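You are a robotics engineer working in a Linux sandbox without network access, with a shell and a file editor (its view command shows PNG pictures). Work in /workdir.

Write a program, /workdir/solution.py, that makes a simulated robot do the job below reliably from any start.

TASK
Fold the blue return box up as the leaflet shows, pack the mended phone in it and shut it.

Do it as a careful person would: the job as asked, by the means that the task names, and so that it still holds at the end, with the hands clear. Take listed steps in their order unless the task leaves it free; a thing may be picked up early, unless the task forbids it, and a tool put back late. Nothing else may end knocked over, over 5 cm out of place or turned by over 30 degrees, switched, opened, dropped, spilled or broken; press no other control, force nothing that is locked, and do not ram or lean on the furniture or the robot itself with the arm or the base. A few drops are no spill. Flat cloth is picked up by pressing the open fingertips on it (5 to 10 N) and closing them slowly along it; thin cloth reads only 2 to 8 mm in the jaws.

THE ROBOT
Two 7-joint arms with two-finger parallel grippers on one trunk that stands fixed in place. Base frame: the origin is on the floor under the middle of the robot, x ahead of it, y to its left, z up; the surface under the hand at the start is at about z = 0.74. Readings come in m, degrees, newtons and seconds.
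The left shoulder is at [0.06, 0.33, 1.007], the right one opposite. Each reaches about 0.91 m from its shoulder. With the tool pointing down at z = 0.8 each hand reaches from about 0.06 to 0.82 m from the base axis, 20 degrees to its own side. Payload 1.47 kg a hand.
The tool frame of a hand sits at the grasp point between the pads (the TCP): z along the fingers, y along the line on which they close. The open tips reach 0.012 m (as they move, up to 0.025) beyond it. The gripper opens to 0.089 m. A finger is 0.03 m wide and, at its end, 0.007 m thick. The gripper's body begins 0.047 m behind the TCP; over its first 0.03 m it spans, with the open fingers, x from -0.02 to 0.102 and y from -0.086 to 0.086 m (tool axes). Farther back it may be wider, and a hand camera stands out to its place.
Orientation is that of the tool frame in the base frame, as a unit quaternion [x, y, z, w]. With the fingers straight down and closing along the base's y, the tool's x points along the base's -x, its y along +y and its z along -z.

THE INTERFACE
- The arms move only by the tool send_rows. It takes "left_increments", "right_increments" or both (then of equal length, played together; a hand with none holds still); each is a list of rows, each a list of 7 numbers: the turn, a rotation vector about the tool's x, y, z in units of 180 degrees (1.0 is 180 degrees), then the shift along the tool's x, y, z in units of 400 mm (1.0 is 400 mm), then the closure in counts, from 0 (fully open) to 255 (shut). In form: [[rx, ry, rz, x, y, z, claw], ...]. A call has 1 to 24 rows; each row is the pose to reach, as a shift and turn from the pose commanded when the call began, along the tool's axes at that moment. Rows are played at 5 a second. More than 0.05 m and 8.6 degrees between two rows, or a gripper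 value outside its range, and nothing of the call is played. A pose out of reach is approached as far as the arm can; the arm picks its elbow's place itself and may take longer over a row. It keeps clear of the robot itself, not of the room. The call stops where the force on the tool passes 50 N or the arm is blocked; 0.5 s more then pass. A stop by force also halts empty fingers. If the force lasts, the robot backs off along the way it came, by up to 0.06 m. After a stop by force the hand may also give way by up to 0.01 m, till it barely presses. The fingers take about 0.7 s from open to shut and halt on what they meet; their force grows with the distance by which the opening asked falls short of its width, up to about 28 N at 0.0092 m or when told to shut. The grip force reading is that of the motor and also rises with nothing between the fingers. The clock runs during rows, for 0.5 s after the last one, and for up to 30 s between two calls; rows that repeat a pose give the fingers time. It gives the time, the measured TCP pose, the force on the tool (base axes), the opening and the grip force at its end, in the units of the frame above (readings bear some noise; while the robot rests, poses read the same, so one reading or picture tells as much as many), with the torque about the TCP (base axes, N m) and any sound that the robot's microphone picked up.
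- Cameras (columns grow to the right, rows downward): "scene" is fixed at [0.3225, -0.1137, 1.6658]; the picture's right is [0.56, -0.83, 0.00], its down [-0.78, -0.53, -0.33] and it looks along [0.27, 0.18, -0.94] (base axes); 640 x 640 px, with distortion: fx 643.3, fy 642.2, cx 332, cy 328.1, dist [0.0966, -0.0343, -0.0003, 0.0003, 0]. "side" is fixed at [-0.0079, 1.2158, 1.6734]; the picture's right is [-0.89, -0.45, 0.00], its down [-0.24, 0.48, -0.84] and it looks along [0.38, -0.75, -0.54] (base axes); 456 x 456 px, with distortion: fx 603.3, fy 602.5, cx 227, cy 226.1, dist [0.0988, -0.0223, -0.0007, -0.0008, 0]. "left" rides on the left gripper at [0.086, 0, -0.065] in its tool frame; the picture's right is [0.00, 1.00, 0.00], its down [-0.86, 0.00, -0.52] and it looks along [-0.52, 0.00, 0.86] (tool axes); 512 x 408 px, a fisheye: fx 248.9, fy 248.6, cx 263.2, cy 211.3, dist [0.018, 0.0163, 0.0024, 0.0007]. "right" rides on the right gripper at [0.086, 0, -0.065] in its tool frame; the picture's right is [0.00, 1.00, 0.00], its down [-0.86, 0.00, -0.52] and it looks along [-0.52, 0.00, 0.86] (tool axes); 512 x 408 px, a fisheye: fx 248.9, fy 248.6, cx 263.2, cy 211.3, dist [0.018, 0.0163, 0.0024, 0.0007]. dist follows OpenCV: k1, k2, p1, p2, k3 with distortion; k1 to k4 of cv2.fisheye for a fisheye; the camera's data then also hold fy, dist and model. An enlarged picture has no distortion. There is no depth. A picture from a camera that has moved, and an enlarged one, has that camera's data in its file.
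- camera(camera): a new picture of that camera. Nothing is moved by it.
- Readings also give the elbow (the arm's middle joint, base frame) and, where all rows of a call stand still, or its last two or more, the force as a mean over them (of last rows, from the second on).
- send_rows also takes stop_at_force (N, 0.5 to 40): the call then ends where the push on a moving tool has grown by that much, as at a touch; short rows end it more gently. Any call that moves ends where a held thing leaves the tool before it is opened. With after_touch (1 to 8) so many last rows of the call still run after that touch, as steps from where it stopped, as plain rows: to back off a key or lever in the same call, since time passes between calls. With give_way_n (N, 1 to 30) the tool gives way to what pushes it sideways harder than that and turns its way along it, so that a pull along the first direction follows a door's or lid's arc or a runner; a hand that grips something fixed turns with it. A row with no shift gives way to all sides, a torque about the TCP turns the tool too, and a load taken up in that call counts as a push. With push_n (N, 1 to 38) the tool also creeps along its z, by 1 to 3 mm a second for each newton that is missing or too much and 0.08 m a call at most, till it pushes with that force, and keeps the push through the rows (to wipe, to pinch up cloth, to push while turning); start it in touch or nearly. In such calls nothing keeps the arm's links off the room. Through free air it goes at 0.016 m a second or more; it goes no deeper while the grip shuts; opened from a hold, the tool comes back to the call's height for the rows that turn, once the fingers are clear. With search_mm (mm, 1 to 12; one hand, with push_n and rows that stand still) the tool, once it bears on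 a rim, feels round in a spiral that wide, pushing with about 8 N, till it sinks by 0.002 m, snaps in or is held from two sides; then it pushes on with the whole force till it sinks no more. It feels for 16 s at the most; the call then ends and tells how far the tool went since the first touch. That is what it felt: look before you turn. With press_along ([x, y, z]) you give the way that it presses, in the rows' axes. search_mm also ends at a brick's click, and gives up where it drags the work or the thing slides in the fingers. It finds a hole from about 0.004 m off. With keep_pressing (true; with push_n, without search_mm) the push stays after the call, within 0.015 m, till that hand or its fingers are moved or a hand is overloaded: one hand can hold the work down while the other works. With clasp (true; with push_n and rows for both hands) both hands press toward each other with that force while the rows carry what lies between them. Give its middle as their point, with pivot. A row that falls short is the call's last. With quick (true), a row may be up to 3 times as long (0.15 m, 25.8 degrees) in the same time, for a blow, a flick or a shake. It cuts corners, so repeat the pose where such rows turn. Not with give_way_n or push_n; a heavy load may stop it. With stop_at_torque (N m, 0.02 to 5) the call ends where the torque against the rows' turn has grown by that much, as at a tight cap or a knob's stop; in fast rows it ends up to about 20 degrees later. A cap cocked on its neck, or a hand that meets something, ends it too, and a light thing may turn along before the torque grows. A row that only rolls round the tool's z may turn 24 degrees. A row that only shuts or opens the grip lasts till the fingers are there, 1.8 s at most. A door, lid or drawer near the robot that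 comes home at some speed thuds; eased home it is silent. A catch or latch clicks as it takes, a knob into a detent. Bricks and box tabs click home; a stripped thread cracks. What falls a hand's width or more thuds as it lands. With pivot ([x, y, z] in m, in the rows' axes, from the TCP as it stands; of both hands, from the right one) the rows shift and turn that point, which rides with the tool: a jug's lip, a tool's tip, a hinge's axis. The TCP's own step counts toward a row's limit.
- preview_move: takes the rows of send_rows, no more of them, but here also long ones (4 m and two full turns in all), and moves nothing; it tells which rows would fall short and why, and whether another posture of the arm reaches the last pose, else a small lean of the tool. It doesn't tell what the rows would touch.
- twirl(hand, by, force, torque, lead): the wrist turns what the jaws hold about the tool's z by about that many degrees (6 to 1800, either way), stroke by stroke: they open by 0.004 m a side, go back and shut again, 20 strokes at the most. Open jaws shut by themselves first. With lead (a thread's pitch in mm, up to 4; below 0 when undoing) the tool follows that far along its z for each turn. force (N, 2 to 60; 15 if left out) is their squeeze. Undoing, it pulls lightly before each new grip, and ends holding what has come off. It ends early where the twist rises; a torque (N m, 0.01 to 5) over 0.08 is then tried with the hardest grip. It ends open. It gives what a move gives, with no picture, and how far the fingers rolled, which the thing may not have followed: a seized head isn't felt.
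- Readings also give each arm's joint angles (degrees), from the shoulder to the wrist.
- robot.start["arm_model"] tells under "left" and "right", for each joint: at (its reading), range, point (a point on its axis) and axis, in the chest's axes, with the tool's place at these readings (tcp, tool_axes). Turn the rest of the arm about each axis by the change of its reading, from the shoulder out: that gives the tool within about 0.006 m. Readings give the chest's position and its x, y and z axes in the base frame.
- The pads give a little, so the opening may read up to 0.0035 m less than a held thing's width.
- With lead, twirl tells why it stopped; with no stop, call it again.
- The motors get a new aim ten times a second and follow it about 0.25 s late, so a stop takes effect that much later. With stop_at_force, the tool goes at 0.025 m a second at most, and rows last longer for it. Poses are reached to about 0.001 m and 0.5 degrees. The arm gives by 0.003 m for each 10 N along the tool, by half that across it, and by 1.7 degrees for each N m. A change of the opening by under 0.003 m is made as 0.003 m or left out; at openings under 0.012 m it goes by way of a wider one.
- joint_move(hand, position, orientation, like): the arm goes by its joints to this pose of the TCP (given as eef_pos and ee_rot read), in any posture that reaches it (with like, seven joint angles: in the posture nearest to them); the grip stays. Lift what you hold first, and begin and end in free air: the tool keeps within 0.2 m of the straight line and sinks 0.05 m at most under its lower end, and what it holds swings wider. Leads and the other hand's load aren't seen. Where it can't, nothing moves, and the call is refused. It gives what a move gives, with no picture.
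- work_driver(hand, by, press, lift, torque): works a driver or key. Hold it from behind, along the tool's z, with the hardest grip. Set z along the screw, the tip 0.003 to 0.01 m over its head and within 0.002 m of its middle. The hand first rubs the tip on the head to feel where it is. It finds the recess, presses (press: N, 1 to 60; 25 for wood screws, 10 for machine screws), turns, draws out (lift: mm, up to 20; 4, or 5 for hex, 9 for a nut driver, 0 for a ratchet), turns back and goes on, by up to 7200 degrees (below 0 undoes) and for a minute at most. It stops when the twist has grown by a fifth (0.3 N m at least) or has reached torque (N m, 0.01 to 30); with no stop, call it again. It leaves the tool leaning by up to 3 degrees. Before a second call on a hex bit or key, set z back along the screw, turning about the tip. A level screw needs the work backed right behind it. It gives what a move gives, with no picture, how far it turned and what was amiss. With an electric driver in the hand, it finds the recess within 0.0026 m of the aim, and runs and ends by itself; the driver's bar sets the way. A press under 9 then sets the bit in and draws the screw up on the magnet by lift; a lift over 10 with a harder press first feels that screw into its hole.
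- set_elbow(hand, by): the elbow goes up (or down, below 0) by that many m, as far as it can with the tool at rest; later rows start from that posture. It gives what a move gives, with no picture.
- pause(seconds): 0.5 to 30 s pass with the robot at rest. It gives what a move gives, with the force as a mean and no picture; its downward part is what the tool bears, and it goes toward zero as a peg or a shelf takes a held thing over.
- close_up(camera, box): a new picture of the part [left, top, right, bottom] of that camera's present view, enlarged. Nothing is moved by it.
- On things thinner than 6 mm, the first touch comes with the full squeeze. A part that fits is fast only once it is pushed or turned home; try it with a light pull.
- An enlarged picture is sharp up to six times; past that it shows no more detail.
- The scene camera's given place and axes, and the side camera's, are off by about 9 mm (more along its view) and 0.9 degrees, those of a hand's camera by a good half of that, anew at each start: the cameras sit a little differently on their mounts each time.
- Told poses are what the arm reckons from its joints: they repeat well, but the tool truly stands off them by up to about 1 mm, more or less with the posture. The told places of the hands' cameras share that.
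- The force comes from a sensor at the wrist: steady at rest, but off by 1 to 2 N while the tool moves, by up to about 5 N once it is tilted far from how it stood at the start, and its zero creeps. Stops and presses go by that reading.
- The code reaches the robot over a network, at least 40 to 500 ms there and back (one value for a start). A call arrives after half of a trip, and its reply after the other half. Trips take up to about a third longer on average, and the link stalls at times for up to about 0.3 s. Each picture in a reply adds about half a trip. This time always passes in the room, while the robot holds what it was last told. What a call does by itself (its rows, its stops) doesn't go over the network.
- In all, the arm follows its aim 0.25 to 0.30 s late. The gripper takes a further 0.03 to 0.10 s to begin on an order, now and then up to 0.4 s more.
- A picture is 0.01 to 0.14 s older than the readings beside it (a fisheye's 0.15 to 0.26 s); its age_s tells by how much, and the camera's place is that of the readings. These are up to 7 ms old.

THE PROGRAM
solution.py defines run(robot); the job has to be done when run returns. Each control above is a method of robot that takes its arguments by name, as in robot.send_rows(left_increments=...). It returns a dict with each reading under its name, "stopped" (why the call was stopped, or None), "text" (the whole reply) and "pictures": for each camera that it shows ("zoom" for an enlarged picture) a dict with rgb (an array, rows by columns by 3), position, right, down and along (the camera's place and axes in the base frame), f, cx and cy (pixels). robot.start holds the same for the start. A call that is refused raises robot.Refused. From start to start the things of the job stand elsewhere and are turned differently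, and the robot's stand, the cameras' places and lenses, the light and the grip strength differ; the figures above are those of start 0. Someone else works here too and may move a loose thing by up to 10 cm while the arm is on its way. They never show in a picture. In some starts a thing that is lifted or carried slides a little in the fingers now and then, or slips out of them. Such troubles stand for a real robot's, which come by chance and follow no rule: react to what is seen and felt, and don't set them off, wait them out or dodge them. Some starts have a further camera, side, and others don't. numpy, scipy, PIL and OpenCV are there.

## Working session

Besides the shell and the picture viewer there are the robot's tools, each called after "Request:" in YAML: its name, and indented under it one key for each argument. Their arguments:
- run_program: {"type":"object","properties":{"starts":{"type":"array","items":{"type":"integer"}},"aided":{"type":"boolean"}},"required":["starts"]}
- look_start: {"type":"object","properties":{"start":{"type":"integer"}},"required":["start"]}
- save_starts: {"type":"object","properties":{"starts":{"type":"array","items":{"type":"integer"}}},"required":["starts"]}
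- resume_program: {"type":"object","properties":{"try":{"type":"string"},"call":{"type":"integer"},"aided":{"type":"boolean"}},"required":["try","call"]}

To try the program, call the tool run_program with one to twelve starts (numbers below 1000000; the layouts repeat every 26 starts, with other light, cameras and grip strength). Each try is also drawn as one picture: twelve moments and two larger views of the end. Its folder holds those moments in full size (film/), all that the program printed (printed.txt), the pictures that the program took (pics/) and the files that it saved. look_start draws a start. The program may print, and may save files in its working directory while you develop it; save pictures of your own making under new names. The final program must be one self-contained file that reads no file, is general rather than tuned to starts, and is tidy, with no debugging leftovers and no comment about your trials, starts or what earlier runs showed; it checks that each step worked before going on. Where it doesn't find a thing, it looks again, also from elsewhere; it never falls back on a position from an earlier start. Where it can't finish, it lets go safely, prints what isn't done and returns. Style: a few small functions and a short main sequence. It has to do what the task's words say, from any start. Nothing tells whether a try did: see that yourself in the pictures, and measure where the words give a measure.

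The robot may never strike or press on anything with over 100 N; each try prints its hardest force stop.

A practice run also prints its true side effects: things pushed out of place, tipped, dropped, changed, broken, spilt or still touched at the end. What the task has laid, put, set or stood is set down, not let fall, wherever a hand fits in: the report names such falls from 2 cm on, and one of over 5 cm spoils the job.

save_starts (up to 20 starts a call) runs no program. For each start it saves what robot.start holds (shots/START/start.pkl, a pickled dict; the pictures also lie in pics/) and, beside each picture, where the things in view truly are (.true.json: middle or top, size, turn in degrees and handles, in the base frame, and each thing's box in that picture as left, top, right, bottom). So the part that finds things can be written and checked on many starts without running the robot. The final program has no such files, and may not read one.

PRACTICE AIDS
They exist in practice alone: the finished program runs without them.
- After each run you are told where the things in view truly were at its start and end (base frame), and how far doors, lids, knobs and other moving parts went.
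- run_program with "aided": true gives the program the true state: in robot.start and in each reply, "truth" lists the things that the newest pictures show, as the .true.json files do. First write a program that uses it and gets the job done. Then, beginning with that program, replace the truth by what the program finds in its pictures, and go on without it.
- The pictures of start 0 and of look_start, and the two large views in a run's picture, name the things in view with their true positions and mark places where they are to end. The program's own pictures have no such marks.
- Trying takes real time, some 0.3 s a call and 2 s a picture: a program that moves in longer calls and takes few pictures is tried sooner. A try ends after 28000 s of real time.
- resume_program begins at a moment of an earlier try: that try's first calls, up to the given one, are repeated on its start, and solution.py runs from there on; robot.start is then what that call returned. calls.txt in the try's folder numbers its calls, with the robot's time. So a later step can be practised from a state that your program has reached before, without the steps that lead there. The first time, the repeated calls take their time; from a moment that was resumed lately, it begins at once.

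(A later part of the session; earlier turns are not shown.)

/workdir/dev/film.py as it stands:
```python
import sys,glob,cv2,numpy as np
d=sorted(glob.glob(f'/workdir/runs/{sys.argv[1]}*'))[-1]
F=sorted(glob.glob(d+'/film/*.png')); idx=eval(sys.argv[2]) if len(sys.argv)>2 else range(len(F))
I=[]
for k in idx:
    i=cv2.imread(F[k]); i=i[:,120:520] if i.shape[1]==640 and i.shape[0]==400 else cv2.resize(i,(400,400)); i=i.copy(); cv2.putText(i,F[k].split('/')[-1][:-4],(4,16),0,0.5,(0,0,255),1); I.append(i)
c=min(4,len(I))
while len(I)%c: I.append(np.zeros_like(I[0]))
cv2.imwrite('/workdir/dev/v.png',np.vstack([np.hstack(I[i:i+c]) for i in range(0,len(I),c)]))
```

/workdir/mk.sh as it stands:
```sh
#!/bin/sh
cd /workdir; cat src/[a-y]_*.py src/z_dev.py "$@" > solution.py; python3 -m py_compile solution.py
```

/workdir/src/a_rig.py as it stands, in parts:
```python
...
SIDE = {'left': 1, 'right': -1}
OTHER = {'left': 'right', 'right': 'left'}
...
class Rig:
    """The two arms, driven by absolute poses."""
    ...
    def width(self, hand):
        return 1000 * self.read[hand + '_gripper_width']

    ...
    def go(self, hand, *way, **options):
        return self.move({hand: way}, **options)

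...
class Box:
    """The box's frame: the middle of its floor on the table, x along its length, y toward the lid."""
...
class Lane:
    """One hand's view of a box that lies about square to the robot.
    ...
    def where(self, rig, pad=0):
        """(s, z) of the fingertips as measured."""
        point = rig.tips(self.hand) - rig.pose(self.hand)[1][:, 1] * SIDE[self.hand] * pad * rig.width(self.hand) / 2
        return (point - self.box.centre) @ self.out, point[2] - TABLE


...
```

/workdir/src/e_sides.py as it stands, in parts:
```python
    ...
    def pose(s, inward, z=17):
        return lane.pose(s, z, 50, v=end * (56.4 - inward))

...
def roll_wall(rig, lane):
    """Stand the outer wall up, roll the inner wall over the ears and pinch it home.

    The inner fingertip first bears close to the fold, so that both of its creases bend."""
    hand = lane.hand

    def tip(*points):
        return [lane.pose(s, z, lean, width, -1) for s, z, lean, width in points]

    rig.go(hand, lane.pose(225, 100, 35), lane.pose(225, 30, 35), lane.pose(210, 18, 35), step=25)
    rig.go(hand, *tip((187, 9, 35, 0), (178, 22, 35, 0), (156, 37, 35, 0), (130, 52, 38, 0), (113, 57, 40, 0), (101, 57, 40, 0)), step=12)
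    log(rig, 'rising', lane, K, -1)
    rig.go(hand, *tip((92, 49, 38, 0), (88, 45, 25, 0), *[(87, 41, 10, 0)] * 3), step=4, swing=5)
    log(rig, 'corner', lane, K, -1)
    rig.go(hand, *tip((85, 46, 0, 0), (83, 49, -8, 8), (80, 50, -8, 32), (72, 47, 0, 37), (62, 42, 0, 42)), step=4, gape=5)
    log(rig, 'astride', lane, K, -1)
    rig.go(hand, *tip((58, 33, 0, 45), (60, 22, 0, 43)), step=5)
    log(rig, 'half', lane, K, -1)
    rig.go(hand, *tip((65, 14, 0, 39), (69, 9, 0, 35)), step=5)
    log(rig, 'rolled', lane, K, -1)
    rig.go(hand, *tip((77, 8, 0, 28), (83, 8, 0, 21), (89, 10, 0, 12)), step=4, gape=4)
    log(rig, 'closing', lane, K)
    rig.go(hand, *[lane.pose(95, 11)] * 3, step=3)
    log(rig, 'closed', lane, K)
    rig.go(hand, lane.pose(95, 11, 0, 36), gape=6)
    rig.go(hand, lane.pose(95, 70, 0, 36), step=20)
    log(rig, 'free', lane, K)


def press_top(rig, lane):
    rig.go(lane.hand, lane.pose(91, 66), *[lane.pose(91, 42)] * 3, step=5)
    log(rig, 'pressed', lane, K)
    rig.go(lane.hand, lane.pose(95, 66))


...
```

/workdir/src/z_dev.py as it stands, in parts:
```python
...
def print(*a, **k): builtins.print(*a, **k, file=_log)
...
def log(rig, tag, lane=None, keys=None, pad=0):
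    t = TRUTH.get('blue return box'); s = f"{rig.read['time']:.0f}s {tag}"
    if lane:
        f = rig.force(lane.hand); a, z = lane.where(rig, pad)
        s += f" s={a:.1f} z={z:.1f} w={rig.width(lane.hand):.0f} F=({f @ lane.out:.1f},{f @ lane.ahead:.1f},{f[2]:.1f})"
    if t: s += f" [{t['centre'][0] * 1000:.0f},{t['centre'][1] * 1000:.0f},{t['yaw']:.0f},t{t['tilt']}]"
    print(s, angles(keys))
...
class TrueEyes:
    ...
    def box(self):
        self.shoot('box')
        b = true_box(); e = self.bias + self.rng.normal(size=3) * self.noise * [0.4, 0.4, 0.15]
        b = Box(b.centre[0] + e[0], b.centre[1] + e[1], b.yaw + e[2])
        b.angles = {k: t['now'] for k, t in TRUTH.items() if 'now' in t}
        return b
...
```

Request:
run_program:
  starts: [5,22,2,18]
  aided: true

```text
start 5: the program ran to its end; ended at 353 s after 271 calls; force stops 2, the hardest at 50 N; side effects: return box back is still touched; return box right back ear is still touched; picture: runs/075_start5/film.png
truly, at the start (base frame, m): blue return box middle [0.392, -0.018, 0.741], turned -40.0 degrees; mended phone middle [0.392, -0.277, 0.748], turned -53.0 degrees; blue return box inside top [0.395, -0.015, 0.743], turned -40.0 degrees; blue return box lid middle [0.495, 0.103, 0.741], turned to -0.0 degrees (shut 90.0, open 0.0); blue return box back wall middle [0.444, 0.043, 0.741], turned to -0.0 degrees (shut 90.0, open 0.0); blue return box left lid wing middle [0.417, 0.172, 0.741], turned to 0.0 degrees (shut 90.0, open 0.0); blue return box left back ear middle [0.352, 0.119, 0.741], turned to 0.0 degrees (shut 90.0, open 0.0); blue return box tuck flap middle [0.544, 0.16, 0.741], turned to -0.0 degrees (shut 90.0, open 0.0); blue return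 box right lid wing middle [0.576, 0.037, 0.741], turned to 0.0 degrees (shut 90.0, open 0.0); blue return box right back ear middle [0.534, -0.036, 0.741], turned to 0.0 degrees (shut 90.0, open 0.0); blue return box left outer wall middle [0.299, 0.061, 0.741], turned to -0.0 degrees (shut 90.0, open 0.0); blue return box left wall top middle [0.278, 0.079, 0.741], turned to 0.0 degrees (shut 90.0, open 0.0); blue return box right outer wall middle [0.485, -0.098, 0.741], turned to 0.0 degrees (shut 90.0, open 0.0); blue return box left inner wall middle [0.257, 0.096, 0.741], turned to 0.0 degrees (shut 90.0, open 0.0); blue return box front wall middle [0.34, -0.08, 0.741], turned to 0.0 degrees (shut 90.0, open 0.0); blue return box right wall top middle [0.506, -0.116, 0.741], turned to 0.0 degrees (shut 90.0, open 0.0)
truly, at the end (base frame, m): blue return box middle [0.431, 0.073, 0.742], turned 90.0 degrees; mended phone middle [0.386, -0.296, 0.748], turned -90.0 degrees; blue return box inside top [0.427, 0.073, 0.743], turned 90.0 degrees; blue return box right back ear middle [0.375, 0.193, 0.764], turned to 0.1 degrees (shut 90.0, open 0.0); blue return box left lid wing middle [0.354, -0.031, 0.843], turned to 0.4 degrees (shut 90.0, open 0.0); blue return box right outer wall middle [0.432, 0.195, 0.742], turned to 0.3 degrees (shut 90.0, open 0.0); blue return box left back ear middle [0.398, -0.025, 0.764], turned to 82.3 degrees (shut 90.0, open 0.0); blue return box right lid wing middle [0.355, 0.177, 0.843], turned to 0.4 degrees (shut 90.0, open 0.0); blue return box right wall top middle [0.432, 0.223, 0.742], turned to 0.0 degrees (shut 90.0, open 0.0); blue return box left outer wall middle [0.43, -0.05, 0.742], turned to 0.6 degrees (shut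 90.0, open 0.0); blue return box right inner wall middle [0.432, 0.249, 0.742], turned to -0.0 degrees (shut 90.0, open 0.0); blue return box back wall middle [0.374, 0.073, 0.766], turned to 90.0 degrees (shut 90.0, open 0.0); blue return box left front ear middle [0.495, -0.046, 0.764], turned to -20.2 degrees (shut 90.0, open 0.0); blue return box left wall top middle [0.43, -0.077, 0.742], turned to 4.3 degrees (shut 90.0, open 0.0); blue return box left inner wall middle [0.429, -0.103, 0.751], turned to 14.7 degrees (shut 90.0, open 0.0); blue return box lid middle [0.355, 0.073, 0.841], turned to -20.5 degrees (shut 90.0, open 0.0)
truly, parts that move: blue return box lid turns from 90 (shut) to 0 (open) degrees: -0 at the start, -43.5 to 9.7 on the way, -20.5 at the end; blue return box back wall turns from 90 (shut) to 0 (open) degrees: -0 at the start, -0.1 to 137 on the way, 90 at the end; blue return box left lid wing turns from 90 (shut) to 0 (open) degrees: 0 at the start, -0.1 to 0.5 on the way, 0.4 at the end; blue return box left back ear turns from 90 (shut) to 0 (open) degrees: 0 at the start, -5.1 to 147.5 on the way, 82.3 at the end; blue return box tuck flap turns from 90 (shut) to 0 (open) degrees: -0 at the start, -0.2 to 2.2 on the way, -0.2 at the end; blue return box right lid wing turns from 90 (shut) to 0 (open) degrees: 0 at the start, 0 to 0.4 on the way, 0.4 at the end; blue return box right back ear turns from 90 (shut) to 0 (open) degrees: 0 at the start, -5.1 to 0.5 on the way, 0.1 at the end; blue return box left outer wall turns from 90 (shut) to 0 (open) degrees: -0 at the start, -0 to 4.9 on the way, 0.6 at the end
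TROUBLE 6 the side wall on the right did not click home

start 22: the program ran to its end; ended at 154 s after 140 calls; force stops 0; side effects: none; picture: runs/075_start22/film.png
truly, at the start (base frame, m): blue return box middle [0.564, 0.123, 0.741], turned 18.0 degrees; mended phone middle [0.773, -0.12, 0.748], turned 179.0 degrees; blue return box inside top [0.563, 0.127, 0.743], turned 18.0 degrees; blue return box lid middle [0.515, 0.275, 0.741], turned to -0.0 degrees (shut 90.0, open 0.0); blue return box left lid wing middle [0.415, 0.244, 0.741], turned to 0.0 degrees (shut 90.0, open 0.0); blue return box back wall middle [0.539, 0.2, 0.741], turned to -0.0 degrees (shut 90.0, open 0.0); blue return box tuck flap middle [0.491, 0.346, 0.741], turned to -0.0 degrees (shut 90.0, open 0.0); blue return box left back ear middle [0.426, 0.161, 0.741], turned to 0.0 degrees (shut 90.0, open 0.0); blue return box right lid wing middle [0.613, 0.309, 0.741], turned to 0.0 degrees (shut 90.0, open 0.0); blue return box left outer wall middle [0.448, 0.085, 0.741], turned to -0.0 degrees (shut 90.0, open 0.0); blue return box left wall top middle [0.422, 0.077, 0.741], turned to -0.0 degrees (shut 90.0, open 0.0); blue return box right back ear middle [0.653, 0.236, 0.741], turned to 0.0 degrees (shut 90.0, open 0.0); blue return box left inner wall middle [0.397, 0.068, 0.741], turned to -0.0 degrees (shut 90.0, open 0.0); blue return box right outer wall middle [0.681, 0.162, 0.741], turned to -0.0 degrees (shut 90.0, open 0.0); blue return box front wall middle [0.59, 0.047, 0.741], turned to 0.0 degrees (shut 90.0, open 0.0); blue return box left front ear middle [0.476, 0.011, 0.741], turned to -0.0 degrees (shut 90.0, open 0.0)
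truly, at the end (base frame, m): blue return box middle [0.564, 0.123, 0.741], turned 18.0 degrees; mended phone middle [0.773, -0.12, 0.748], turned 179.0 degrees; blue return box inside top [0.563, 0.127, 0.743], turned 18.0 degrees; leaflet middle [0.961, 0.029, 0.873], turned -96.0 degrees; blue return box right front ear middle [0.703, 0.086, 0.741], turned to -0.0 degrees (shut 90.0, open 0.0); blue return box left lid wing middle [0.415, 0.244, 0.741], turned to 0.0 degrees (shut 90.0, open 0.0); blue return box left back ear middle [0.426, 0.161, 0.741], turned to 0.0 degrees (shut 90.0, open 0.0); blue return box lid middle [0.515, 0.275, 0.741], turned to -0.0 degrees (shut 90.0, open 0.0); blue return box back wall middle [0.539, 0.2, 0.741], turned to -0.0 degrees (shut 90.0, open 0.0); blue return box front wall middle [0.59, 0.047, 0.741], turned to 0.0 degrees (shut 90.0, open 0.0); blue return box tuck flap middle [0.491, 0.346, 0.741], turned to -0.0 degrees (shut 90.0, open 0.0); blue return box left outer wall middle [0.448, 0.085, 0.741], turned to -0.0 degrees (shut 90.0, open 0.0); blue return box left wall top middle [0.422, 0.077, 0.741], turned to -0.0 degrees (shut 90.0, open 0.0); blue return box left inner wall middle [0.397, 0.068, 0.741], turned to -0.0 degrees (shut 90.0, open 0.0); blue return box right lid wing middle [0.613, 0.309, 0.741], turned to 0.0 degrees (shut 90.0, open 0.0); blue return box right outer wall middle [0.681, 0.162, 0.741], turned to -0.0 degrees (shut 90.0, open 0.0)
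truly, parts that move: blue return box lid turns from 90 (shut) to 0 (open) degrees: -0 at the start, -0 to -0 on the way, -0 at the end; blue return box left lid wing turns from 90 (shut) to 0 (open) degrees: 0 at the start, 0 to 0 on the way, 0 at the end; blue return box back wall turns from 90 (shut) to 0 (open) degrees: -0 at the start, -0 to -0 on the way, -0 at the end; blue return box tuck flap turns from 90 (shut) to 0 (open) degrees: -0 at the start, -0 to -0 on the way, -0 at the end; blue return box left back ear turns from 90 (shut) to 0 (open) degrees: 0 at the start, 0 to 0 on the way, 0 at the end; blue return box right lid wing turns from 90 (shut) to 0 (open) degrees: 0 at the start, 0 to 0 on the way, 0 at the end; blue return box left outer wall turns from 90 (shut) to 0 (open) degrees: -0 at the start, -0 to -0 on the way, -0 at the end; blue return box left wall top turns from 90 (shut) to 0 (open) degrees: -0 at the start, -0 to -0 on the way, -0 at the end
TROUBLE 1 the phone could not be picked up

start 2: the program ran to its end; ended at 528 s after 337 calls; force stops 1, the hardest at 50 N; side effects: return box right inner is still touched; return box left side is still touched; return box left inner is still touched; picture: runs/075_start2/film.png
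truly, at the start (base frame, m): blue return box middle [0.541, 0.148, 0.741], turned -156.0 degrees; mended phone middle [0.435, -0.172, 0.748], turned 141.0 degrees; blue return box inside top [0.543, 0.144, 0.743], turned -156.0 degrees; blue return box right lid wing middle [0.513, -0.042, 0.741], turned to 0.0 degrees (shut 90.0, open 0.0); blue return box right back ear middle [0.465, 0.026, 0.741], turned to 0.0 degrees (shut 90.0, open 0.0); blue return box tuck flap middle [0.638, -0.066, 0.741], turned to -0.0 degrees (shut 90.0, open 0.0); blue return box lid middle [0.607, 0.002, 0.741], turned to -0.0 degrees (shut 90.0, open 0.0); blue return box right inner wall middle [0.38, 0.075, 0.741], turned to 0.0 degrees (shut 90.0, open 0.0); blue return box right front ear middle [0.4, 0.171, 0.741], turned to -0.0 degrees (shut 90.0, open 0.0); blue return box right wall top middle [0.405, 0.086, 0.741], turned to 0.0 degrees (shut 90.0, open 0.0); blue return box right outer wall middle [0.43, 0.097, 0.741], turned to 0.0 degrees (shut 90.0, open 0.0); blue return box front wall middle [0.508, 0.221, 0.741], turned to 0.0 degrees (shut 90.0, open 0.0); blue return box back wall middle [0.575, 0.074, 0.741], turned to -0.0 degrees (shut 90.0, open 0.0); blue return box left front ear middle [0.618, 0.269, 0.741], turned to -0.0 degrees (shut 90.0, open 0.0); blue return box left lid wing middle [0.703, 0.044, 0.741], turned to 0.0 degrees (shut 90.0, open 0.0); blue return box left outer wall middle [0.653, 0.198, 0.741], turned to 0.0 degrees (shut 90.0, open 0.0)
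truly, at the end (base frame, m): blue return box middle [0.502, 0.066, 0.741], turned 90.0 degrees; mended phone middle [0.514, -0.275, 0.748], turned 96.0 degrees; blue return box inside top [0.498, 0.066, 0.743], turned 90.0 degrees; blue return box left wall top middle [0.502, -0.029, 0.789], turned to 91.1 degrees (shut 90.0, open 0.0); blue return box left inner wall middle [0.502, -0.026, 0.766], turned to 89.5 degrees (shut 90.0, open 0.0); blue return box left outer wall middle [0.502, -0.033, 0.766], turned to 89.7 degrees (shut 90.0, open 0.0); blue return box right inner wall middle [0.501, 0.165, 0.799], turned to 27.3 degrees (shut 90.0, open 0.0); blue return box left back ear middle [0.47, -0.03, 0.764], turned to 89.5 degrees (shut 90.0, open 0.0); blue return box left front ear middle [0.535, -0.029, 0.765], turned to 89.5 degrees (shut 90.0, open 0.0); blue return box right wall top middle [0.501, 0.187, 0.785], turned to 66.3 degrees (shut 90.0, open 0.0); blue return box right lid wing middle [0.424, 0.169, 0.842], turned to 0.3 degrees (shut 90.0, open 0.0); blue return box right back ear middle [0.469, 0.162, 0.764], turned to 86.9 degrees (shut 90.0, open 0.0); blue return box right outer wall middle [0.501, 0.177, 0.762], turned to 58.1 degrees (shut 90.0, open 0.0); blue return box right front ear middle [0.534, 0.162, 0.765], turned to 86.5 degrees (shut 90.0, open 0.0); blue return box left lid wing middle [0.425, -0.039, 0.842], turned to 0.3 degrees (shut 90.0, open 0.0); blue return box back wall middle [0.445, 0.065, 0.766], turned to 89.5 degrees (shut 90.0, open 0.0)
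truly, parts that move: blue return box right lid wing turns from 90 (shut) to 0 (open) degrees: 0 at the start, 0 to 0.4 on the way, 0.3 at the end; blue return box right back ear turns from 90 (shut) to 0 (open) degrees: 0 at the start, -6.9 to 144.3 on the way, 86.9 at the end; blue return box tuck flap turns from 90 (shut) to 0 (open) degrees: -0 at the start, -0.4 to 2.1 on the way, -0.4 at the end; blue return box lid turns from 90 (shut) to 0 (open) degrees: -0 at the start, -44 to 9.6 on the way, -21 at the end; blue return box right inner wall turns from 90 (shut) to 0 (open) degrees: 0 at the start, 0 to 43.8 on the way, 27.3 at the end; blue return box right front ear turns from 90 (shut) to 0 (open) degrees: -0 at the start, -41.7 to 146.6 on the way, 86.5 at the end; blue return box right wall top turns from 90 (shut) to 0 (open) degrees: 0 at the start, 0 to 81 on the way, 66.3 at the end; blue return box right outer wall turns from 90 (shut) to 0 (open) degrees: 0 at the start, 0 to 91.4 on the way, 58.1 at the end
TROUBLE 6 the side wall on the left did not click home

start 18: the program ran to its end; ended at 329 s after 232 calls; force stops 2, the hardest at 50 N; side effects: none; picture: runs/075_start18/film.png
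truly, at the start (base frame, m): blue return box middle [0.489, -0.018, 0.741], turned 134.0 degrees; mended phone middle [0.581, -0.238, 0.748], turned 122.0 degrees; blue return box inside top [0.486, -0.021, 0.743], turned 134.0 degrees; blue return box tuck flap middle [0.319, -0.18, 0.741], turned to -0.0 degrees (shut 90.0, open 0.0); blue return box lid middle [0.373, -0.128, 0.741], turned to -0.0 degrees (shut 90.0, open 0.0); blue return box left lid wing middle [0.444, -0.205, 0.741], turned to 0.0 degrees (shut 90.0, open 0.0); blue return box right wall top middle [0.385, 0.09, 0.741], turned to 0.0 degrees (shut 90.0, open 0.0); blue return box right inner wall middle [0.367, 0.11, 0.741], turned to 0.0 degrees (shut 90.0, open 0.0); blue return box right outer wall middle [0.404, 0.07, 0.741], turned to 0.0 degrees (shut 90.0, open 0.0); blue return box right lid wing middle [0.3, -0.054, 0.741], turned to 0.0 degrees (shut 90.0, open 0.0); blue return box right back ear middle [0.349, 0.013, 0.741], turned to 0.0 degrees (shut 90.0, open 0.0); blue return box right front ear middle [0.464, 0.123, 0.741], turned to -0.0 degrees (shut 90.0, open 0.0); blue return box back wall middle [0.43, -0.074, 0.741], turned to -0.0 degrees (shut 90.0, open 0.0); blue return box left back ear middle [0.514, -0.159, 0.741], turned to 0.0 degrees (shut 90.0, open 0.0); blue return box front wall middle [0.547, 0.037, 0.741], turned to 0.0 degrees (shut 90.0, open 0.0); blue return box left outer wall middle [0.573, -0.107, 0.741], turned to -0.0 degrees (shut 90.0, open 0.0)
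truly, at the end (base frame, m): blue return box middle [0.43, 0.005, 0.742], turned 9.0 degrees; mended phone middle [0.423, -0.296, 0.748], turned 90.0 degrees; blue return box inside top [0.43, 0.009, 0.743], turned 9.0 degrees; blue return box lid middle [0.405, 0.162, 0.742], turned to 0.0 degrees (shut 90.0, open 0.0); blue return box front wall middle [0.443, -0.074, 0.742], turned to 0.0 degrees (shut 90.0, open 0.0); blue return box tuck flap middle [0.394, 0.237, 0.742], turned to 0.3 degrees (shut 90.0, open 0.0); blue return box left front ear middle [0.325, -0.092, 0.742], turned to 0.2 degrees (shut 90.0, open 0.0); blue return box back wall middle [0.418, 0.085, 0.742], turned to -0.0 degrees (shut 90.0, open 0.0); blue return box left outer wall middle [0.309, -0.014, 0.742], turned to 0.0 degrees (shut 90.0, open 0.0); blue return box right lid wing middle [0.508, 0.18, 0.742], turned to 0.2 degrees (shut 90.0, open 0.0); blue return box left lid wing middle [0.302, 0.148, 0.742], turned to 0.2 degrees (shut 90.0, open 0.0); blue return box left wall top middle [0.282, -0.019, 0.742], turned to 0.6 degrees (shut 90.0, open 0.0); blue return box left inner wall middle [0.256, -0.023, 0.742], turned to 0.0 degrees (shut 90.0, open 0.0); blue return box right back ear middle [0.536, 0.102, 0.742], turned to 0.3 degrees (shut 90.0, open 0.0); blue return box left back ear middle [0.3, 0.064, 0.742], turned to 0.2 degrees (shut 90.0, open 0.0); blue return box right front ear middle [0.561, -0.055, 0.742], turned to 0.4 degrees (shut 90.0, open 0.0)
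truly, parts that move: blue return box tuck flap turns from 90 (shut) to 0 (open) degrees: -0 at the start, -0 to 0.4 on the way, 0.3 at the end; blue return box lid turns from 90 (shut) to 0 (open) degrees: -0 at the start, -0.1 to 0.1 on the way, 0 at the end; blue return box left lid wing turns from 90 (shut) to 0 (open) degrees: 0 at the start, 0 to 0.3 on the way, 0.2 at the end; blue return box right wall top turns from 90 (shut) to 0 (open) degrees: 0 at the start, 0 to 0.7 on the way, 0.7 at the end; blue return box right inner wall turns from 90 (shut) to 0 (open) degrees: 0 at the start, 0 to 0 on the way, 0 at the end; blue return box right outer wall turns from 90 (shut) to 0 (open) degrees: 0 at the start, -0.1 to 0 on the way, 0 at the end; blue return box right lid wing turns from 90 (shut) to 0 (open) degrees: 0 at the start, 0 to 0.2 on the way, 0.2 at the end; blue return box right back ear turns from 90 (shut) to 0 (open) degrees: 0 at the start, -0.1 to 0.3 on the way, 0.3 at the end
TROUBLE 2 the blank could not be slid into place
```

```bash
cd /workdir; cat > dev/sum.sh <<'E'
#!/bin/sh
for d in /workdir/runs/$1*; do echo "-- ${d##*/} $(awk 'BEGIN{m=0}{if($1>10&&$19<m){m=$19;t=$1}}END{print "min elbow y",m,"at",t}' $d/trace.txt)"; grep "==\|TROUBLE\|STOP\|HEARD\|WARN" $d/log.txt | grep -v "left the tool" | sed 's/; the commanded.*one//; s/(the readings.*stop)//; s/ done//' | cut -c1-150 | tr '\n' ';' | tr -s ' '; echo; done
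E
chmod +x dev/sum.sh; dev/sum.sh 075
```

```text
-- 075_start18 min elbow y -378 at 97
== 0 59s ; STOP stopped in row 6 (right hand): the arm was blocked; STOP stopped in row 3 (right hand): the arm was blocked; STOP stopped in row 2 (right hand): the arm was blocked (forearm on something outside); STOP stopped in row 2 (right hand): the arm was blocked (forearm on something outside);== 1 139s ; STOP stopped in row 10 (left hand): the force on the tool passed its limit at 50 N ; the commande [-1.4, 0.6, 2.5] [-0.8, -0.2, 2.1]; STOP stopped in row 6 (left hand): the force on the tool passed its limit at 50 N ; the commanded [-0.6, -0.3, 0.7] [-0.4, -0.1, 1.7];TROUBLE the blank could not be slid into place;
-- 075_start2 min elbow y -365 at 64
== 0 41s ; STOP stopped in row 8 (right hand): the arm was blocked (forearm on something outside);== 1 67s ; STOP stopped in row 8 (right hand): the force on the tool passed its limit at 50 N ; the commande [-1.2, 1.0, 3.5] [-0.7, -0.5, 3.0];== 2 152s ;== 3 220s fw=89 lfe=-21;== 4 276s fw=86 bw=78 l=-21;== 5 286s fw=90 bw=76; HEARD 'click, click';TROUBLE the side wall on the left did not click home;
-- 075_start22 min elbow y -383 at 61
== 0 49s ; STOP stopped in row 7 (right hand): the arm was blocked; STOP stopped in row 2 (right hand): the arm was blocked (forearm on something outside);TROUBLE the phone could not be picked up;
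-- 075_start5 min elbow y -380 at 324
== 0 42s ;== 1 64s ; STOP stopped in row 5 (right hand): the force on the tool passed its limit at 50 N ; the commande [-0.2, 0.3, 0.8] [0.2, 0.0, 0.5]; STOP stopped in row 6 (right hand): the force on the tool passed its limit at 50 N ; the commande [-1.6, 0.4, 4.1] [-1.2, -0.4, 2.6];== 2 119s ;== 3 193s fw=89 lfe=-20;== 4 248s fw=87 bw=77 l=-21;== 5 257s fw=90 bw=76; STOP stopped in row 6 (right hand): the arm was blocked (forearm on something outside); STOP stopped in row 3 (right hand): the arm was blocked (forearm on something outside); STOP stopped in row 4 (right hand): the arm was blocked (forearm on something outside); STOP stopped in row 9 (right hand): the arm was blocked (forearm on something outside); STOP stopped in row 2 (right hand): the arm was blocked; STOP stopped in row 2 (right hand): the arm was blocked; STOP stopped in row 3 (right hand): the arm was blocked (forearm on something outside); STOP stopped in row 13 (right hand): the arm was blocked (forearm on something outside);TROUBLE the side wall on the right did not click home;
```

```bash
cd /workdir; for n in 18 2 22 5; do echo start $n; python3 - $n <<'E'
import sys,re
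d=f'runs/075_start{sys.argv[1]}'
T=[l.split() for l in open(d+'/trace.txt')]
last=None
for t in T:
    r=t[14:]
    if int(r[4])<-345 and r!=last and int(t[0])>10: print(t[0],'tcp',r[:3],'el',r[3:6],'q',' '.join(r[6:]))
    last=r
E
done | tr -d "'" | head -70; head -12 runs/075_start22/log.txt | cut -c1-200;  head -32 runs/075_start18/log.txt | cut -c1-150
```

```text
start 18
71 tcp [540, -238, 905] el [161, -365, 1285] q -44 14 58 118 -15 56 0
76 tcp [548, -240, 880] el [180, -366, 1277] q -35 17 49 117 -17 53 -0
80 tcp [564, -238, 834] el [210, -367, 1262] q -26 23 39 117 -21 47 -2
83 tcp [563, -238, 924] el [170, -350, 1283] q -29 14 43 112 -12 59 -8
84 tcp [565, -238, 924] el [171, -351, 1282] q -29 14 43 111 -12 59 -8
89 tcp [565, -238, 924] el [172, -352, 1282] q -29 14 43 111 -11 59 -9
91 tcp [581, -238, 799] el [239, -372, 1241] q -23 30 35 113 -24 45 -5
92 tcp [581, -238, 799] el [239, -372, 1241] q -23 29 35 114 -24 44 -5
95 tcp [581, -236, 781] el [248, -377, 1233] q -23 32 36 114 -27 42 -3
97 tcp [582, -237, 762] el [258, -378, 1224] q -22 34 34 114 -29 40 -2
100 tcp [580, -235, 767] el [255, -377, 1227] q -22 34 34 114 -28 41 -2
101 tcp [581, -237, 780] el [249, -377, 1232] q -23 32 35 114 -27 42 -3
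102 tcp [576, -239, 779] el [246, -376, 1234] q -23 32 35 115 -27 42 -2
104 tcp [577, -239, 780] el [246, -376, 1235] q -23 31 35 115 -27 42 -3
106 tcp [577, -239, 839] el [217, -370, 1257] q -26 24 39 114 -21 49 -7
107 tcp [576, -239, 839] el [217, -369, 1257] q -26 24 39 114 -21 49 -7
115 tcp [576, -239, 864] el [206, -366, 1264] q -27 22 40 113 -18 52 -8
117 tcp [576, -240, 799] el [236, -371, 1244] q -23 28 35 114 -23 44 -1
118 tcp [575, -241, 798] el [235, -371, 1244] q -23 28 35 115 -23 44 -1
122 tcp [575, -240, 780] el [245, -372, 1237] q -22 31 33 115 -25 42 0
123 tcp [575, -240, 759] el [255, -373, 1228] q -20 33 32 115 -27 40 2
126 tcp [575, -239, 767] el [252, -376, 1230] q -22 33 34 115 -27 41 2
128 tcp [575, -240, 780] el [245, -376, 1235] q -23 31 34 115 -26 42 1
start 2
47 tcp [435, -170, 799] el [157, -350, 1288] q -39 12 61 141 -20 34 -14
48 tcp [436, -172, 799] el [157, -350, 1288] q -39 12 61 141 -20 34 -14
49 tcp [436, -171, 781] el [176, -358, 1280] q -35 16 55 141 -26 32 -9
51 tcp [436, -172, 759] el [195, -362, 1270] q -30 20 50 141 -32 30 -5
58 tcp [436, -172, 768] el [187, -361, 1274] q -32 19 52 141 -30 30 -7
59 tcp [436, -172, 780] el [176, -357, 1280] q -34 16 55 141 -26 32 -9
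62 tcp [514, -275, 785] el [193, -364, 1271] q -27 18 33 131 -19 34 14
64 tcp [515, -275, 786] el [193, -365, 1271] q -27 18 33 131 -19 34 14
65 tcp [514, -275, 845] el [153, -347, 1289] q -30 9 37 130 -9 43 8
66 tcp [514, -275, 846] el [153, -346, 1289] q -30 9 37 130 -9 43 7
175 tcp [456, -136, 886] el [102, -353, 1301] q -104 8 119 142 45 38 -16
start 22
58 tcp [584, -185, 934] el [198, -382, 1266] q -39 24 63 108 -29 59 -1
59 tcp [584, -186, 934] el [197, -382, 1266] q -39 24 63 108 -28 59 -1
61 tcp [589, -182, 931] el [203, -383, 1263] q -38 25 62 107 -30 59 -2
start 5
281 tcp [489, -124, 869] el [156, -370, 1286] q -51 15 70 132 16 36 6
283 tcp [488, -115, 861] el [163, -368, 1284] q -46 15 66 133 21 34 2
288 tcp [488, -114, 861] el [163, -368, 1284] q -46 15 66 133 21 34 2
290 tcp [481, -98, 847] el [173, -368, 1280] q -42 17 63 135 28 30 -5
323 tcp [429, -102, 810] el [168, -379, 1280] q -50 18 73 146 22 19 2
324 tcp [427, -102, 812] el [166, -380, 1281] q -51 18 75 146 22 19 1
325 tcp [427, -101, 813] el [165, -380, 1281] q -51 18 75 146 22 19 1
326 tcp [427, -100, 816] el [163, -380, 1282] q -52 18 76 146 23 19 1
328 tcp [426, -102, 812] el [161, -369, 1284] q -49 16 74 146 28 19 -5
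332 tcp [423, -61, 812] el [186, -377, 1272] q -42 22 71 145 35 15 -8
== 0 done 49s 
  STOP stopped in row 7 (right hand): the arm was blocked; the commanded pose is now the measured one
  STOP stopped in row 2 (right hand): the arm was blocked (forearm on something outside); the commanded pose is now the measured one
TROUBLE the phone could not be picked up
153s END [564,123,18,t0] 
== 0 done 59s 
  STOP stopped in row 6 (right hand): the arm was blocked; the commanded pose is now the measured one
  STOP stopped in row 3 (right hand): the arm was blocked; the commanded pose is now the measured one
  STOP stopped in row 2 (right hand): the arm was blocked (forearm on something outside); the commanded pose is now the measured one
101s phone 50.0 s=-0.9 z=17.0 w=50 F=(-0.7,-0.1,-0.9) [489,-18,134,t0] 
  STOP stopped in row 2 (right hand): the arm was blocked (forearm on something outside); the commanded pose is now the measured one
128s phone 50.0 s=0.2 z=17.1 w=50 F=(-0.6,0.2,-0.8) [489,-18,134,t0] 
132s set down s=0.2 z=4.3 w=50 F=(-0.8,-0.5,1.8) [489,-18,134,t0] 
== 1 done 139s 
149s stroke 0 [-60.4 113.3   0. ] F=7.5 6.0 [489,-18,134,t0] 
163s stroke -60 [-12.3   8.1   0. ] F=23.6 4.7 [446,73,133,t0] 
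  STOP stopped in row 10 (left hand): the force on the tool passed its limit at 50 N (the readings are from after the stop); the commande [-1.4, 0.6, 
176s stroke -60 [-24.7   4.6   0. ] F=21.4 3.9 [468,60,109,t0] 
  STOP stopped in row 6 (left hand): the force on the tool passed its limit at 50 N (the readings are from after the stop); the commanded [-0.6, -0.3,
189s stroke -60 [-33.8   3.3   0. ] F=11.9 5.0 [477,46,89,t0] 
204s stroke -60 [-26.4   9.5   0. ] F=14.5 5.7 [465,19,60,t0] 
219s stroke -32 [-30.9  11.5   0. ] F=13.7 4.4 [451,-2,26,t0] 
232s stroke -18 [-38.2   5.4   0. ] F=9.0 3.5 [448,1,15,t0] 
245s stroke -15 [-30.9   3.    0. ] F=10.2 6.7 [440,3,12,t0] 
258s stroke -14 [-28.3   2.6   0. ] F=13.8 5.4 [436,4,11,t0] 
270s stroke -12 [-27.7   1.8   0. ] F=10.9 3.8 [436,4,10,t0] 
283s stroke -12 [-24.4   0.5   0. ] F=12.4 5.3 [432,5,10,t0] 
295s stroke -11 [-24.9   1.9   0. ] F=13.9 4.5 [432,4,9,t0] 
308s stroke -11 [-25.4   1.2   0. ] F=12.7 4.8 [432,4,9,t0] 
320s stroke -11 [-23.3   0.1   0. ] F=9.7 5.9 [431,5,9,t0] 
TROUBLE the blank could not be slid into place
327s END [430,5,9,t0] 
```

```bash
cd /workdir; sed -n '/== 5/,$p' runs/075_start2/log.txt | sed 's/lfe=.*lwt=9[0-9] liw=[0-9]* rfe/ rfe/' | cut -c1-170 | tail -36; grep stroke runs/075_start{2,5}/log.txt | cut -d: -f2; python3 dev/film.py 075_start18 '[4,5,6,7,8,9,10,11]'
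```

```text
349s edge 195.9 s=198.0 z=1.0 w=46 F=(3.2,-0.0,3.0) [503,68,90,t0] fw=87 bw=90 lfe=80 lbe=83 rfe=-21
350s edge 193.8 s=197.7 z=1.0 w=46 F=(4.6,-0.7,3.8) [503,68,90,t0] fw=87 bw=90 lfe=80 lbe=83 rfe=-21
351s edge 192.5 s=197.2 z=1.0 w=47 F=(6.0,0.1,3.7) [503,69,90,t0] fw=87 bw=90 lfe=80 lbe=83 rfe=-21
355s lifted s=130.7 z=71.1 w=46 F=(1.9,-0.1,0.8) [503,71,91,t0] fw=87 bw=90 lfe=80 lbe=84 low=33 lwt=22 liw=48 rfe=-21
364s rising s=99.0 z=61.2 w=0 F=(1.2,0.2,4.6) [503,69,91,t0] fw=87 bw=90 lfe=88 lbe=89 low=82 lwt=18 liw=37 rfe=-21
367s corner s=88.2 z=50.8 w=0 F=(8.5,-3.3,18.1) [503,70,91,t0] fw=87 bw=90 lfe=97 lbe=105 low=91 lwt=86 liw=23 rfe=-21
371s astride s=62.6 z=42.3 w=40 F=(0.5,-0.4,1.5) [503,69,90,t0] fw=87 bw=90 lfe=90 lbe=90 low=90 lwt=76 liw=34 rfe=-21
373s half s=59.3 z=22.6 w=43 F=(-0.5,-0.3,1.3) [503,69,90,t0] fw=84 bw=90 lfe=89 lbe=90 low=89 lwt=89 liw=44 rfe=-21
375s rolled s=69.4 z=9.3 w=34 F=(-1.2,-1.3,0.4) [502,68,90,t0] fw=85 bw=90  rfe=-21
377s closing s=94.2 z=9.2 w=14 F=(-1.1,-0.7,-1.2) [502,66,90,t0] fw=85 bw=90 lfe=89 lbe=90 low=89 lwt=72 liw=101 rfe=-21
379s closed s=95.6 z=10.2 w=9 F=(0.9,0.1,-2.4) [502,67,90,t1] fw=85 bw=90 lfe=90 lbe=90 low=90 lwt=71 liw=109 rfe=-21
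383s free s=94.9 z=69.7 w=36 F=(0.0,0.0,0.0) [502,67,90,t0] fw=85 bw=90 lfe=90 lbe=90 low=90 lwt=76 liw=103 rfe=-21
  HEARD 'click, click'
385s pressed s=89.5 z=50.0 w=0 F=(2.4,-6.1,16.1) [502,67,90,t0] fw=85 bw=90  rfe=-21
392s holds s=93.7 z=22.7 w=10 F=(-1.0,-3.1,5.8) [502,67,90,t0] fw=88 bw=90  rfe=-21
409s ear s=69.1 z=17.6 w=0 F=(1.2,-0.1,0.2) [502,65,90,t0] fw=88 bw=90  rfe=147
418s off s=159.8 z=66.2 w=0 F=(0.5,0.5,0.1) [503,66,90,t0] fw=88 bw=90  rfe=84
424s ear s=69.5 z=18.4 w=0 F=(1.1,0.9,-0.5) [502,65,90,t0] fw=88 bw=90  rfe=84 rbe=144
433s off s=159.6 z=66.1 w=0 F=(0.4,0.2,0.3) [502,66,90,t0] fw=89 bw=90  rfe=84 rbe=84
439s table -1.0 s=209.7 z=0.6 w=46 F=(-0.1,-0.7,3.1) [502,66,90,t0] fw=89 bw=90  rfe=84 rbe=84
441s edge 199.0 s=200.9 z=0.7 w=46 F=(3.0,-0.1,4.2) [502,66,90,t0] fw=89 bw=90  rfe=84 rbe=84
442s edge 196.2 s=200.1 z=0.5 w=47 F=(4.9,0.1,4.2) [502,65,90,t0] fw=89 bw=90  rfe=84 rbe=84
443s edge 194.7 s=199.0 z=0.5 w=47 F=(5.8,-0.2,4.8) [502,64,90,t0] fw=89 bw=90  rfe=84 rbe=84
444s edge 193.8 s=198.7 z=0.6 w=47 F=(6.3,-0.3,4.5) [502,64,90,t0] fw=89 bw=90  rfe=84 rbe=84
448s lifted s=132.0 z=70.5 w=46 F=(2.0,0.4,0.5) [503,63,90,t0] fw=89 bw=90  rfe=84 rbe=84 row=36 rwt=23 riw=44
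457s rising s=100.5 z=58.3 w=0 F=(1.8,0.5,3.2) [502,64,90,t0] fw=89 bw=90  rfe=89 rbe=89 row=86 rwt=14 riw=26
460s corner s=95.0 z=48.8 w=0 F=(15.4,-1.8,18.7) [503,59,90,t0] fw=89 bw=90  rfe=111 rbe=111 row=91 rwt=32 riw=24
464s astride s=61.0 z=42.9 w=44 F=(2.4,0.3,2.8) [502,63,91,t0] fw=89 bw=90  rfe=90 rbe=90 row=90 rwt=45 riw=39
467s half s=55.2 z=24.8 w=49 F=(-0.2,-0.5,5.3) [502,63,90,t0] fw=89 bw=90  rfe=89 rbe=89 row=89 rwt=66 riw=39
468s rolled s=62.4 z=13.4 w=45 F=(0.3,-0.2,7.7) [502,63,90,t0] fw=89 bw=90  rfe=89 rbe=89 row=88 rwt=81 riw=39
485s closing s=94.7 z=12.2 w=33 F=(0.5,0.6,3.6) [501,65,91,t0] fw=89 bw=90  rfe=89 rbe=89 row=86 rwt=77 riw=27
491s closed s=94.8 z=12.2 w=33 F=(0.6,0.7,3.6) [501,65,91,t0] fw=89 bw=90  rfe=89 rbe=89 row=86 rwt=76 riw=27
523s free s=95.2 z=69.7 w=38 F=(0.6,-0.1,0.1) [502,66,90,t0] fw=89 bw=90  rfe=87 rbe=87 row=64 rwt=58 riw=23
526s pressed s=90.0 z=49.9 w=0 F=(2.2,-6.2,19.3) [502,65,90,t0] fw=89 bw=90  rfe=88 rbe=88 row=57 rwt=77 riw=42
TROUBLE the side wall on the left did not click home
528s END [502,66,90,t0] bw=90 fw=89 l=-21 lbe=90 lfe=90 liw=90 low=90 lwt=91 rbe=87 rfe=86 riw=27 row=58 rwt=66
73s stroke 0 [-67.7 -65.1   0. ] F=6.8 6.4 [542,148,-156,t0] 
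83s stroke 60 [-20.3 -10.8   0. ] F=5.9 7.6 [500,101,-156,t0] 
95s stroke 60 [-35.   -8.6   0. ] F=5.4 7.8 [504,93,-142,t0] 
106s stroke 60 [-30.3  -9.4   0. ] F=6.9 6.6 [486,77,-114,t0] 
118s stroke 60 [-15.   -4.3   0. ] F=7.3 6.6 [471,43,-75,t0] 
128s stroke 52 [-5.6 -3.   0. ] F=6.9 9.0 [476,20,-43,t0] 
137s stroke 29 [-18.1  -4.    0. ] F=7.6 6.4 [498,13,-24,t0] 
146s stroke 12 [-9.8 -2.3  0. ] F=5.8 6.1 [501,8,-10,t0] 
70s stroke 0 [-62.3  38.3   0. ] F=8.8 12.0 [392,-18,-40,t0] 
79s stroke 49 [-13.6   1.9   0. ] F=8.2 12.5 [350,13,-39,t0] 
87s stroke 41 [-20.8   1.8   0. ] F=7.9 14.0 [361,10,-33,t0] 
95s stroke 31 [-28.5   0.    0. ] F=9.0 9.7 [372,9,-25,t0] 
104s stroke 14 [-22.8  -6.1   0. ] F=8.7 10.2 [378,11,-11,t0] 
113s stroke 7 [-13.6  -2.5   0. ] F=12.3 11.9 [376,7,-6,t0] 
```

View /workdir/dev/v.png

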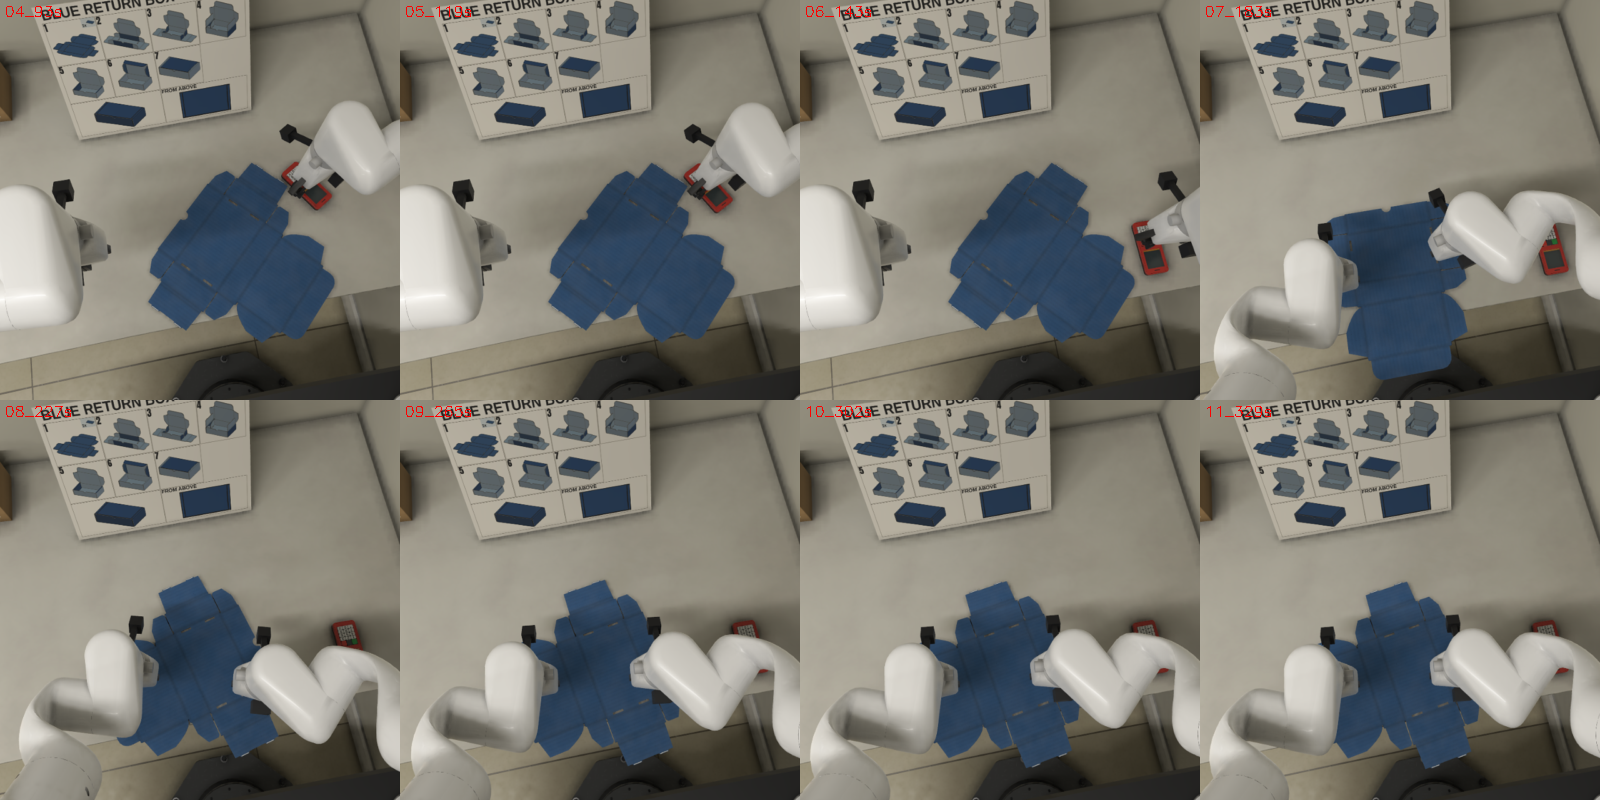

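```bash
cd /workdir; for r in 059 060 061; do echo $r; grep -h "rising\|roll\|clos\| up \|free\|lifted" runs/$r*/printed.txt | sed 's/el=\[[^]]*\]//; s/lfe=[0-9-]* lbe=[0-9-]* //; s/rfe=.*//' | tail -12 | cut -c1-140; done; grep -n "def roll_wall" -A22 runs/061_start9/solution.py | cut -c1-200
```

```text
059
060
225s lifted s=133.7 z=71.0 w=45 F=(2.0,-1.5,1.9)  [493,61,90,t0] fw=86 bw=90 low=32 lwt=18 liw=52 
234s up s=74.1 z=64.3 w=0 F=(0.3,-0.9,3.8)  [493,60,90,t0] fw=86 bw=90 low=89 lwt=18 liw=56 
239s rolled s=70.5 z=8.1 w=50 F=(-1.5,-0.4,1.3)  [492,59,90,t0] fw=86 bw=90 low=89 lwt=15 liw=131 
243s closing s=93.7 z=6.8 w=22 F=(-3.4,0.0,-1.3)  [491,55,89,t1] fw=86 bw=90 low=91 lwt=24 liw=135 
244s closed s=95.4 z=7.3 w=19 F=(-2.0,-0.2,-0.9)  [491,55,89,t1] fw=86 bw=90 low=91 lwt=32 liw=132 
248s free s=92.1 z=62.7 w=40 F=(-6.9,0.0,-11.3)  [490,47,89,t10] fw=86 bw=92 low=81 lwt=10 liw=118 
061
232s rising s=142.9 z=57.8 w=0 F=(1.9,-1.3,1.2)  [492,60,90,t0] fw=86 bw=90 low=42 lwt=13 liw=40
234s up s=101.0 z=67.7 w=28 F=(2.1,-1.7,4.1)  [492,60,90,t0] fw=86 bw=90 low=76 lwt=15 liw=45
236s roll (91, 57) s=89.0 z=60.3 w=29 F=(1.1,-2.8,7.0)  [492,60,90,t0] fw=86 bw=90 low=82 lwt=21 liw=63
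237s roll (85, 49) s=83.3 z=53.0 w=29 F=(0.6,-0.4,5.8)  [492,60,90,t0] fw=86 bw=90 low=88 lwt=22 liw=85
238s roll (81, 41) s=78.8 z=43.7 w=28 F=(0.0,-0.3,4.1)  [492,60,90,t0] fw=86 bw=90 low=90 lwt=22 liw=106
239s roll (77, 30) s=75.3 z=32.7 w=28 F=(-0.1,0.1,2.7)  [492,60,90,t0] fw=86 bw=90 low=86 lwt=19 liw=120
241s roll (75, 18) s=74.1 z=19.4 w=28 F=(-0.4,-0.3,2.0)  [492,60,90,t0] fw=86 bw=90 low=89 lwt=18 liw=131
242s roll (74, 9) s=72.6 z=10.1 w=29 F=(-1.2,-0.3,1.0)  [492,59,90,t0] fw=86 bw=90 low=90 lwt=17 liw=133
245s closing s=94.7 z=8.0 w=18 F=(-2.2,-0.3,0.0)  [491,56,89,t1] fw=86 bw=90 low=91 lwt=34 liw=131
246s closed s=96.2 z=10.2 w=11 F=(4.1,0.5,0.1)  [493,58,90,t1] fw=86 bw=90 low=91 lwt=51 liw=126
250s free s=95.0 z=71.0 w=36 F=(0.4,-0.3,0.2)  [491,56,89,t1] fw=86 bw=90 low=52 lwt=24 liw=76
449:def roll_wall(rig, lane):
450-    """Stand the outer wall up, roll the inner wall over the ears and pinch it home.
451-
452-    The inner fingertip first bears close to the fold, so that both of its creases bend."""
453-    hand = lane.hand
454-
455-    def tip(*points):
456-        return [lane.pose(s, z, lean, width, -1) for s, z, lean, width in points]
457-
458-    rig.go(hand, lane.pose(225, 100, 35), lane.pose(225, 30, 35), lane.pose(210, 18, 35), step=25)
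459-    rig.go(hand, *tip((187, 9, 35, 0), (181, 24, 35, 0), (164, 44, 35, 0), (143, 57, 35, 0)), step=12)
460-    log(rig, 'rising', lane, K, -1)
461-    rig.go(hand, *tip((122, 64, 35, 28), (101, 66, 30, 28)), step=12, gape=5)
462-    log(rig, 'up', lane, K, -1)
463-    for p in ((91, 57, 22, 28), (85, 49, 12, 28), (81, 41, 5, 28), (77, 30, 0, 28), (75, 18, 0, 28), (74, 9, 0, 28)):
464-        rig.go(hand, *tip(p), step=5)
465-        log(rig, f'roll {p[:2]}', lane, K, -1)
466-    rig.go(hand, lane.pose(93, 8, 0, 22), lane.pose(95, 10, 0, 12), step=5, gape=4)
467-    log(rig, 'closing', lane, K)
468-    rig.go(hand, *[lane.pose(95, 11)] * 3, step=3)
469-    log(rig, 'closed', lane, K)
470-    rig.go(hand, lane.pose(95, 11, 0, 36), gape=6)
471-    rig.go(hand, lane.pose(95, 70, 0, 36), step=20)
```

```bash
cd /workdir; awk '$2>446 && $2<458' runs/075_start2/calls.txt; python3 - <<'E'
s=open('src/e_sides.py').read()
old=s[s.index("    rig.go(hand, *tip((187, 9, 35, 0)"):s.index("    rig.go(hand, *tip((85, 46, 0, 0)")]
new='''    rig.go(hand, *tip((187, 9, 35, 0), (178, 22, 35, 0), (156, 39, 35, 0), (130, 55, 35, 0), (113, 61, 35, 0), (98, 62, 35, 0)), step=12)
    log(rig, 'rising', lane, K, -1)
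    rig.go(hand, *[rig.aim[hand]] * 10, push_n=20, along=rig.aim[hand][1][:, 2], keep_pressing=True)
    log(rig, 'peak', lane, K, -1)
    s, z = lane.where(rig)
    rig.go(hand, *tip((s, z, 20, 0), *[(s - 2, z - 2, 5, 0)] * 5), swing=4, push_n=20, along=rig.aim[hand][1][:, 2])
    log(rig, 'corner', lane, K, -1)
'''
s=s.replace(old,new).replace("tip((85, 46, 0, 0), (83, 49, -8, 8)","tip((86, 49, 0, 0), (83, 49, -8, 8)")
open('src/e_sides.py','w').write(s)
E
cat > dev/x3.py <<'E'
def run(robot):
    global K
    rig = Rig(robot); eyes = TrueEyes(rig)
    hand = min(SIDE, key=lambda h: rig.width(h)); rig.aim[OTHER[hand]] = (*rig.pose(OTHER[hand]), 0); K = 'low lwt liw lfe' if hand == 'right' else 'row rwt riw rfe'
    b = eyes.box(); lane = Lane(Box(b.centre[0], b.centre[1] + ERR * SIDE[hand], b.yaw), hand, -12); log(rig, 'rest', lane, K)
    roll_wall(rig, lane)
    if rig.clicks < 2: press_top(rig, lane)
    log(rig, 'end', lane, K)
ERR = 1.5
E
./mk.sh dev/x3.py; python3 dev/mock.py
```

```text
316 448.5 s send_rows
317 450.9 s send_rows
318 452.0 s pause
319 452.0 s camera
320 452.1 s camera
321 452.2 s camera
322 453.8 s send_rows
323 457.2 s send_rows
mock ok 14 calls 31 s
```

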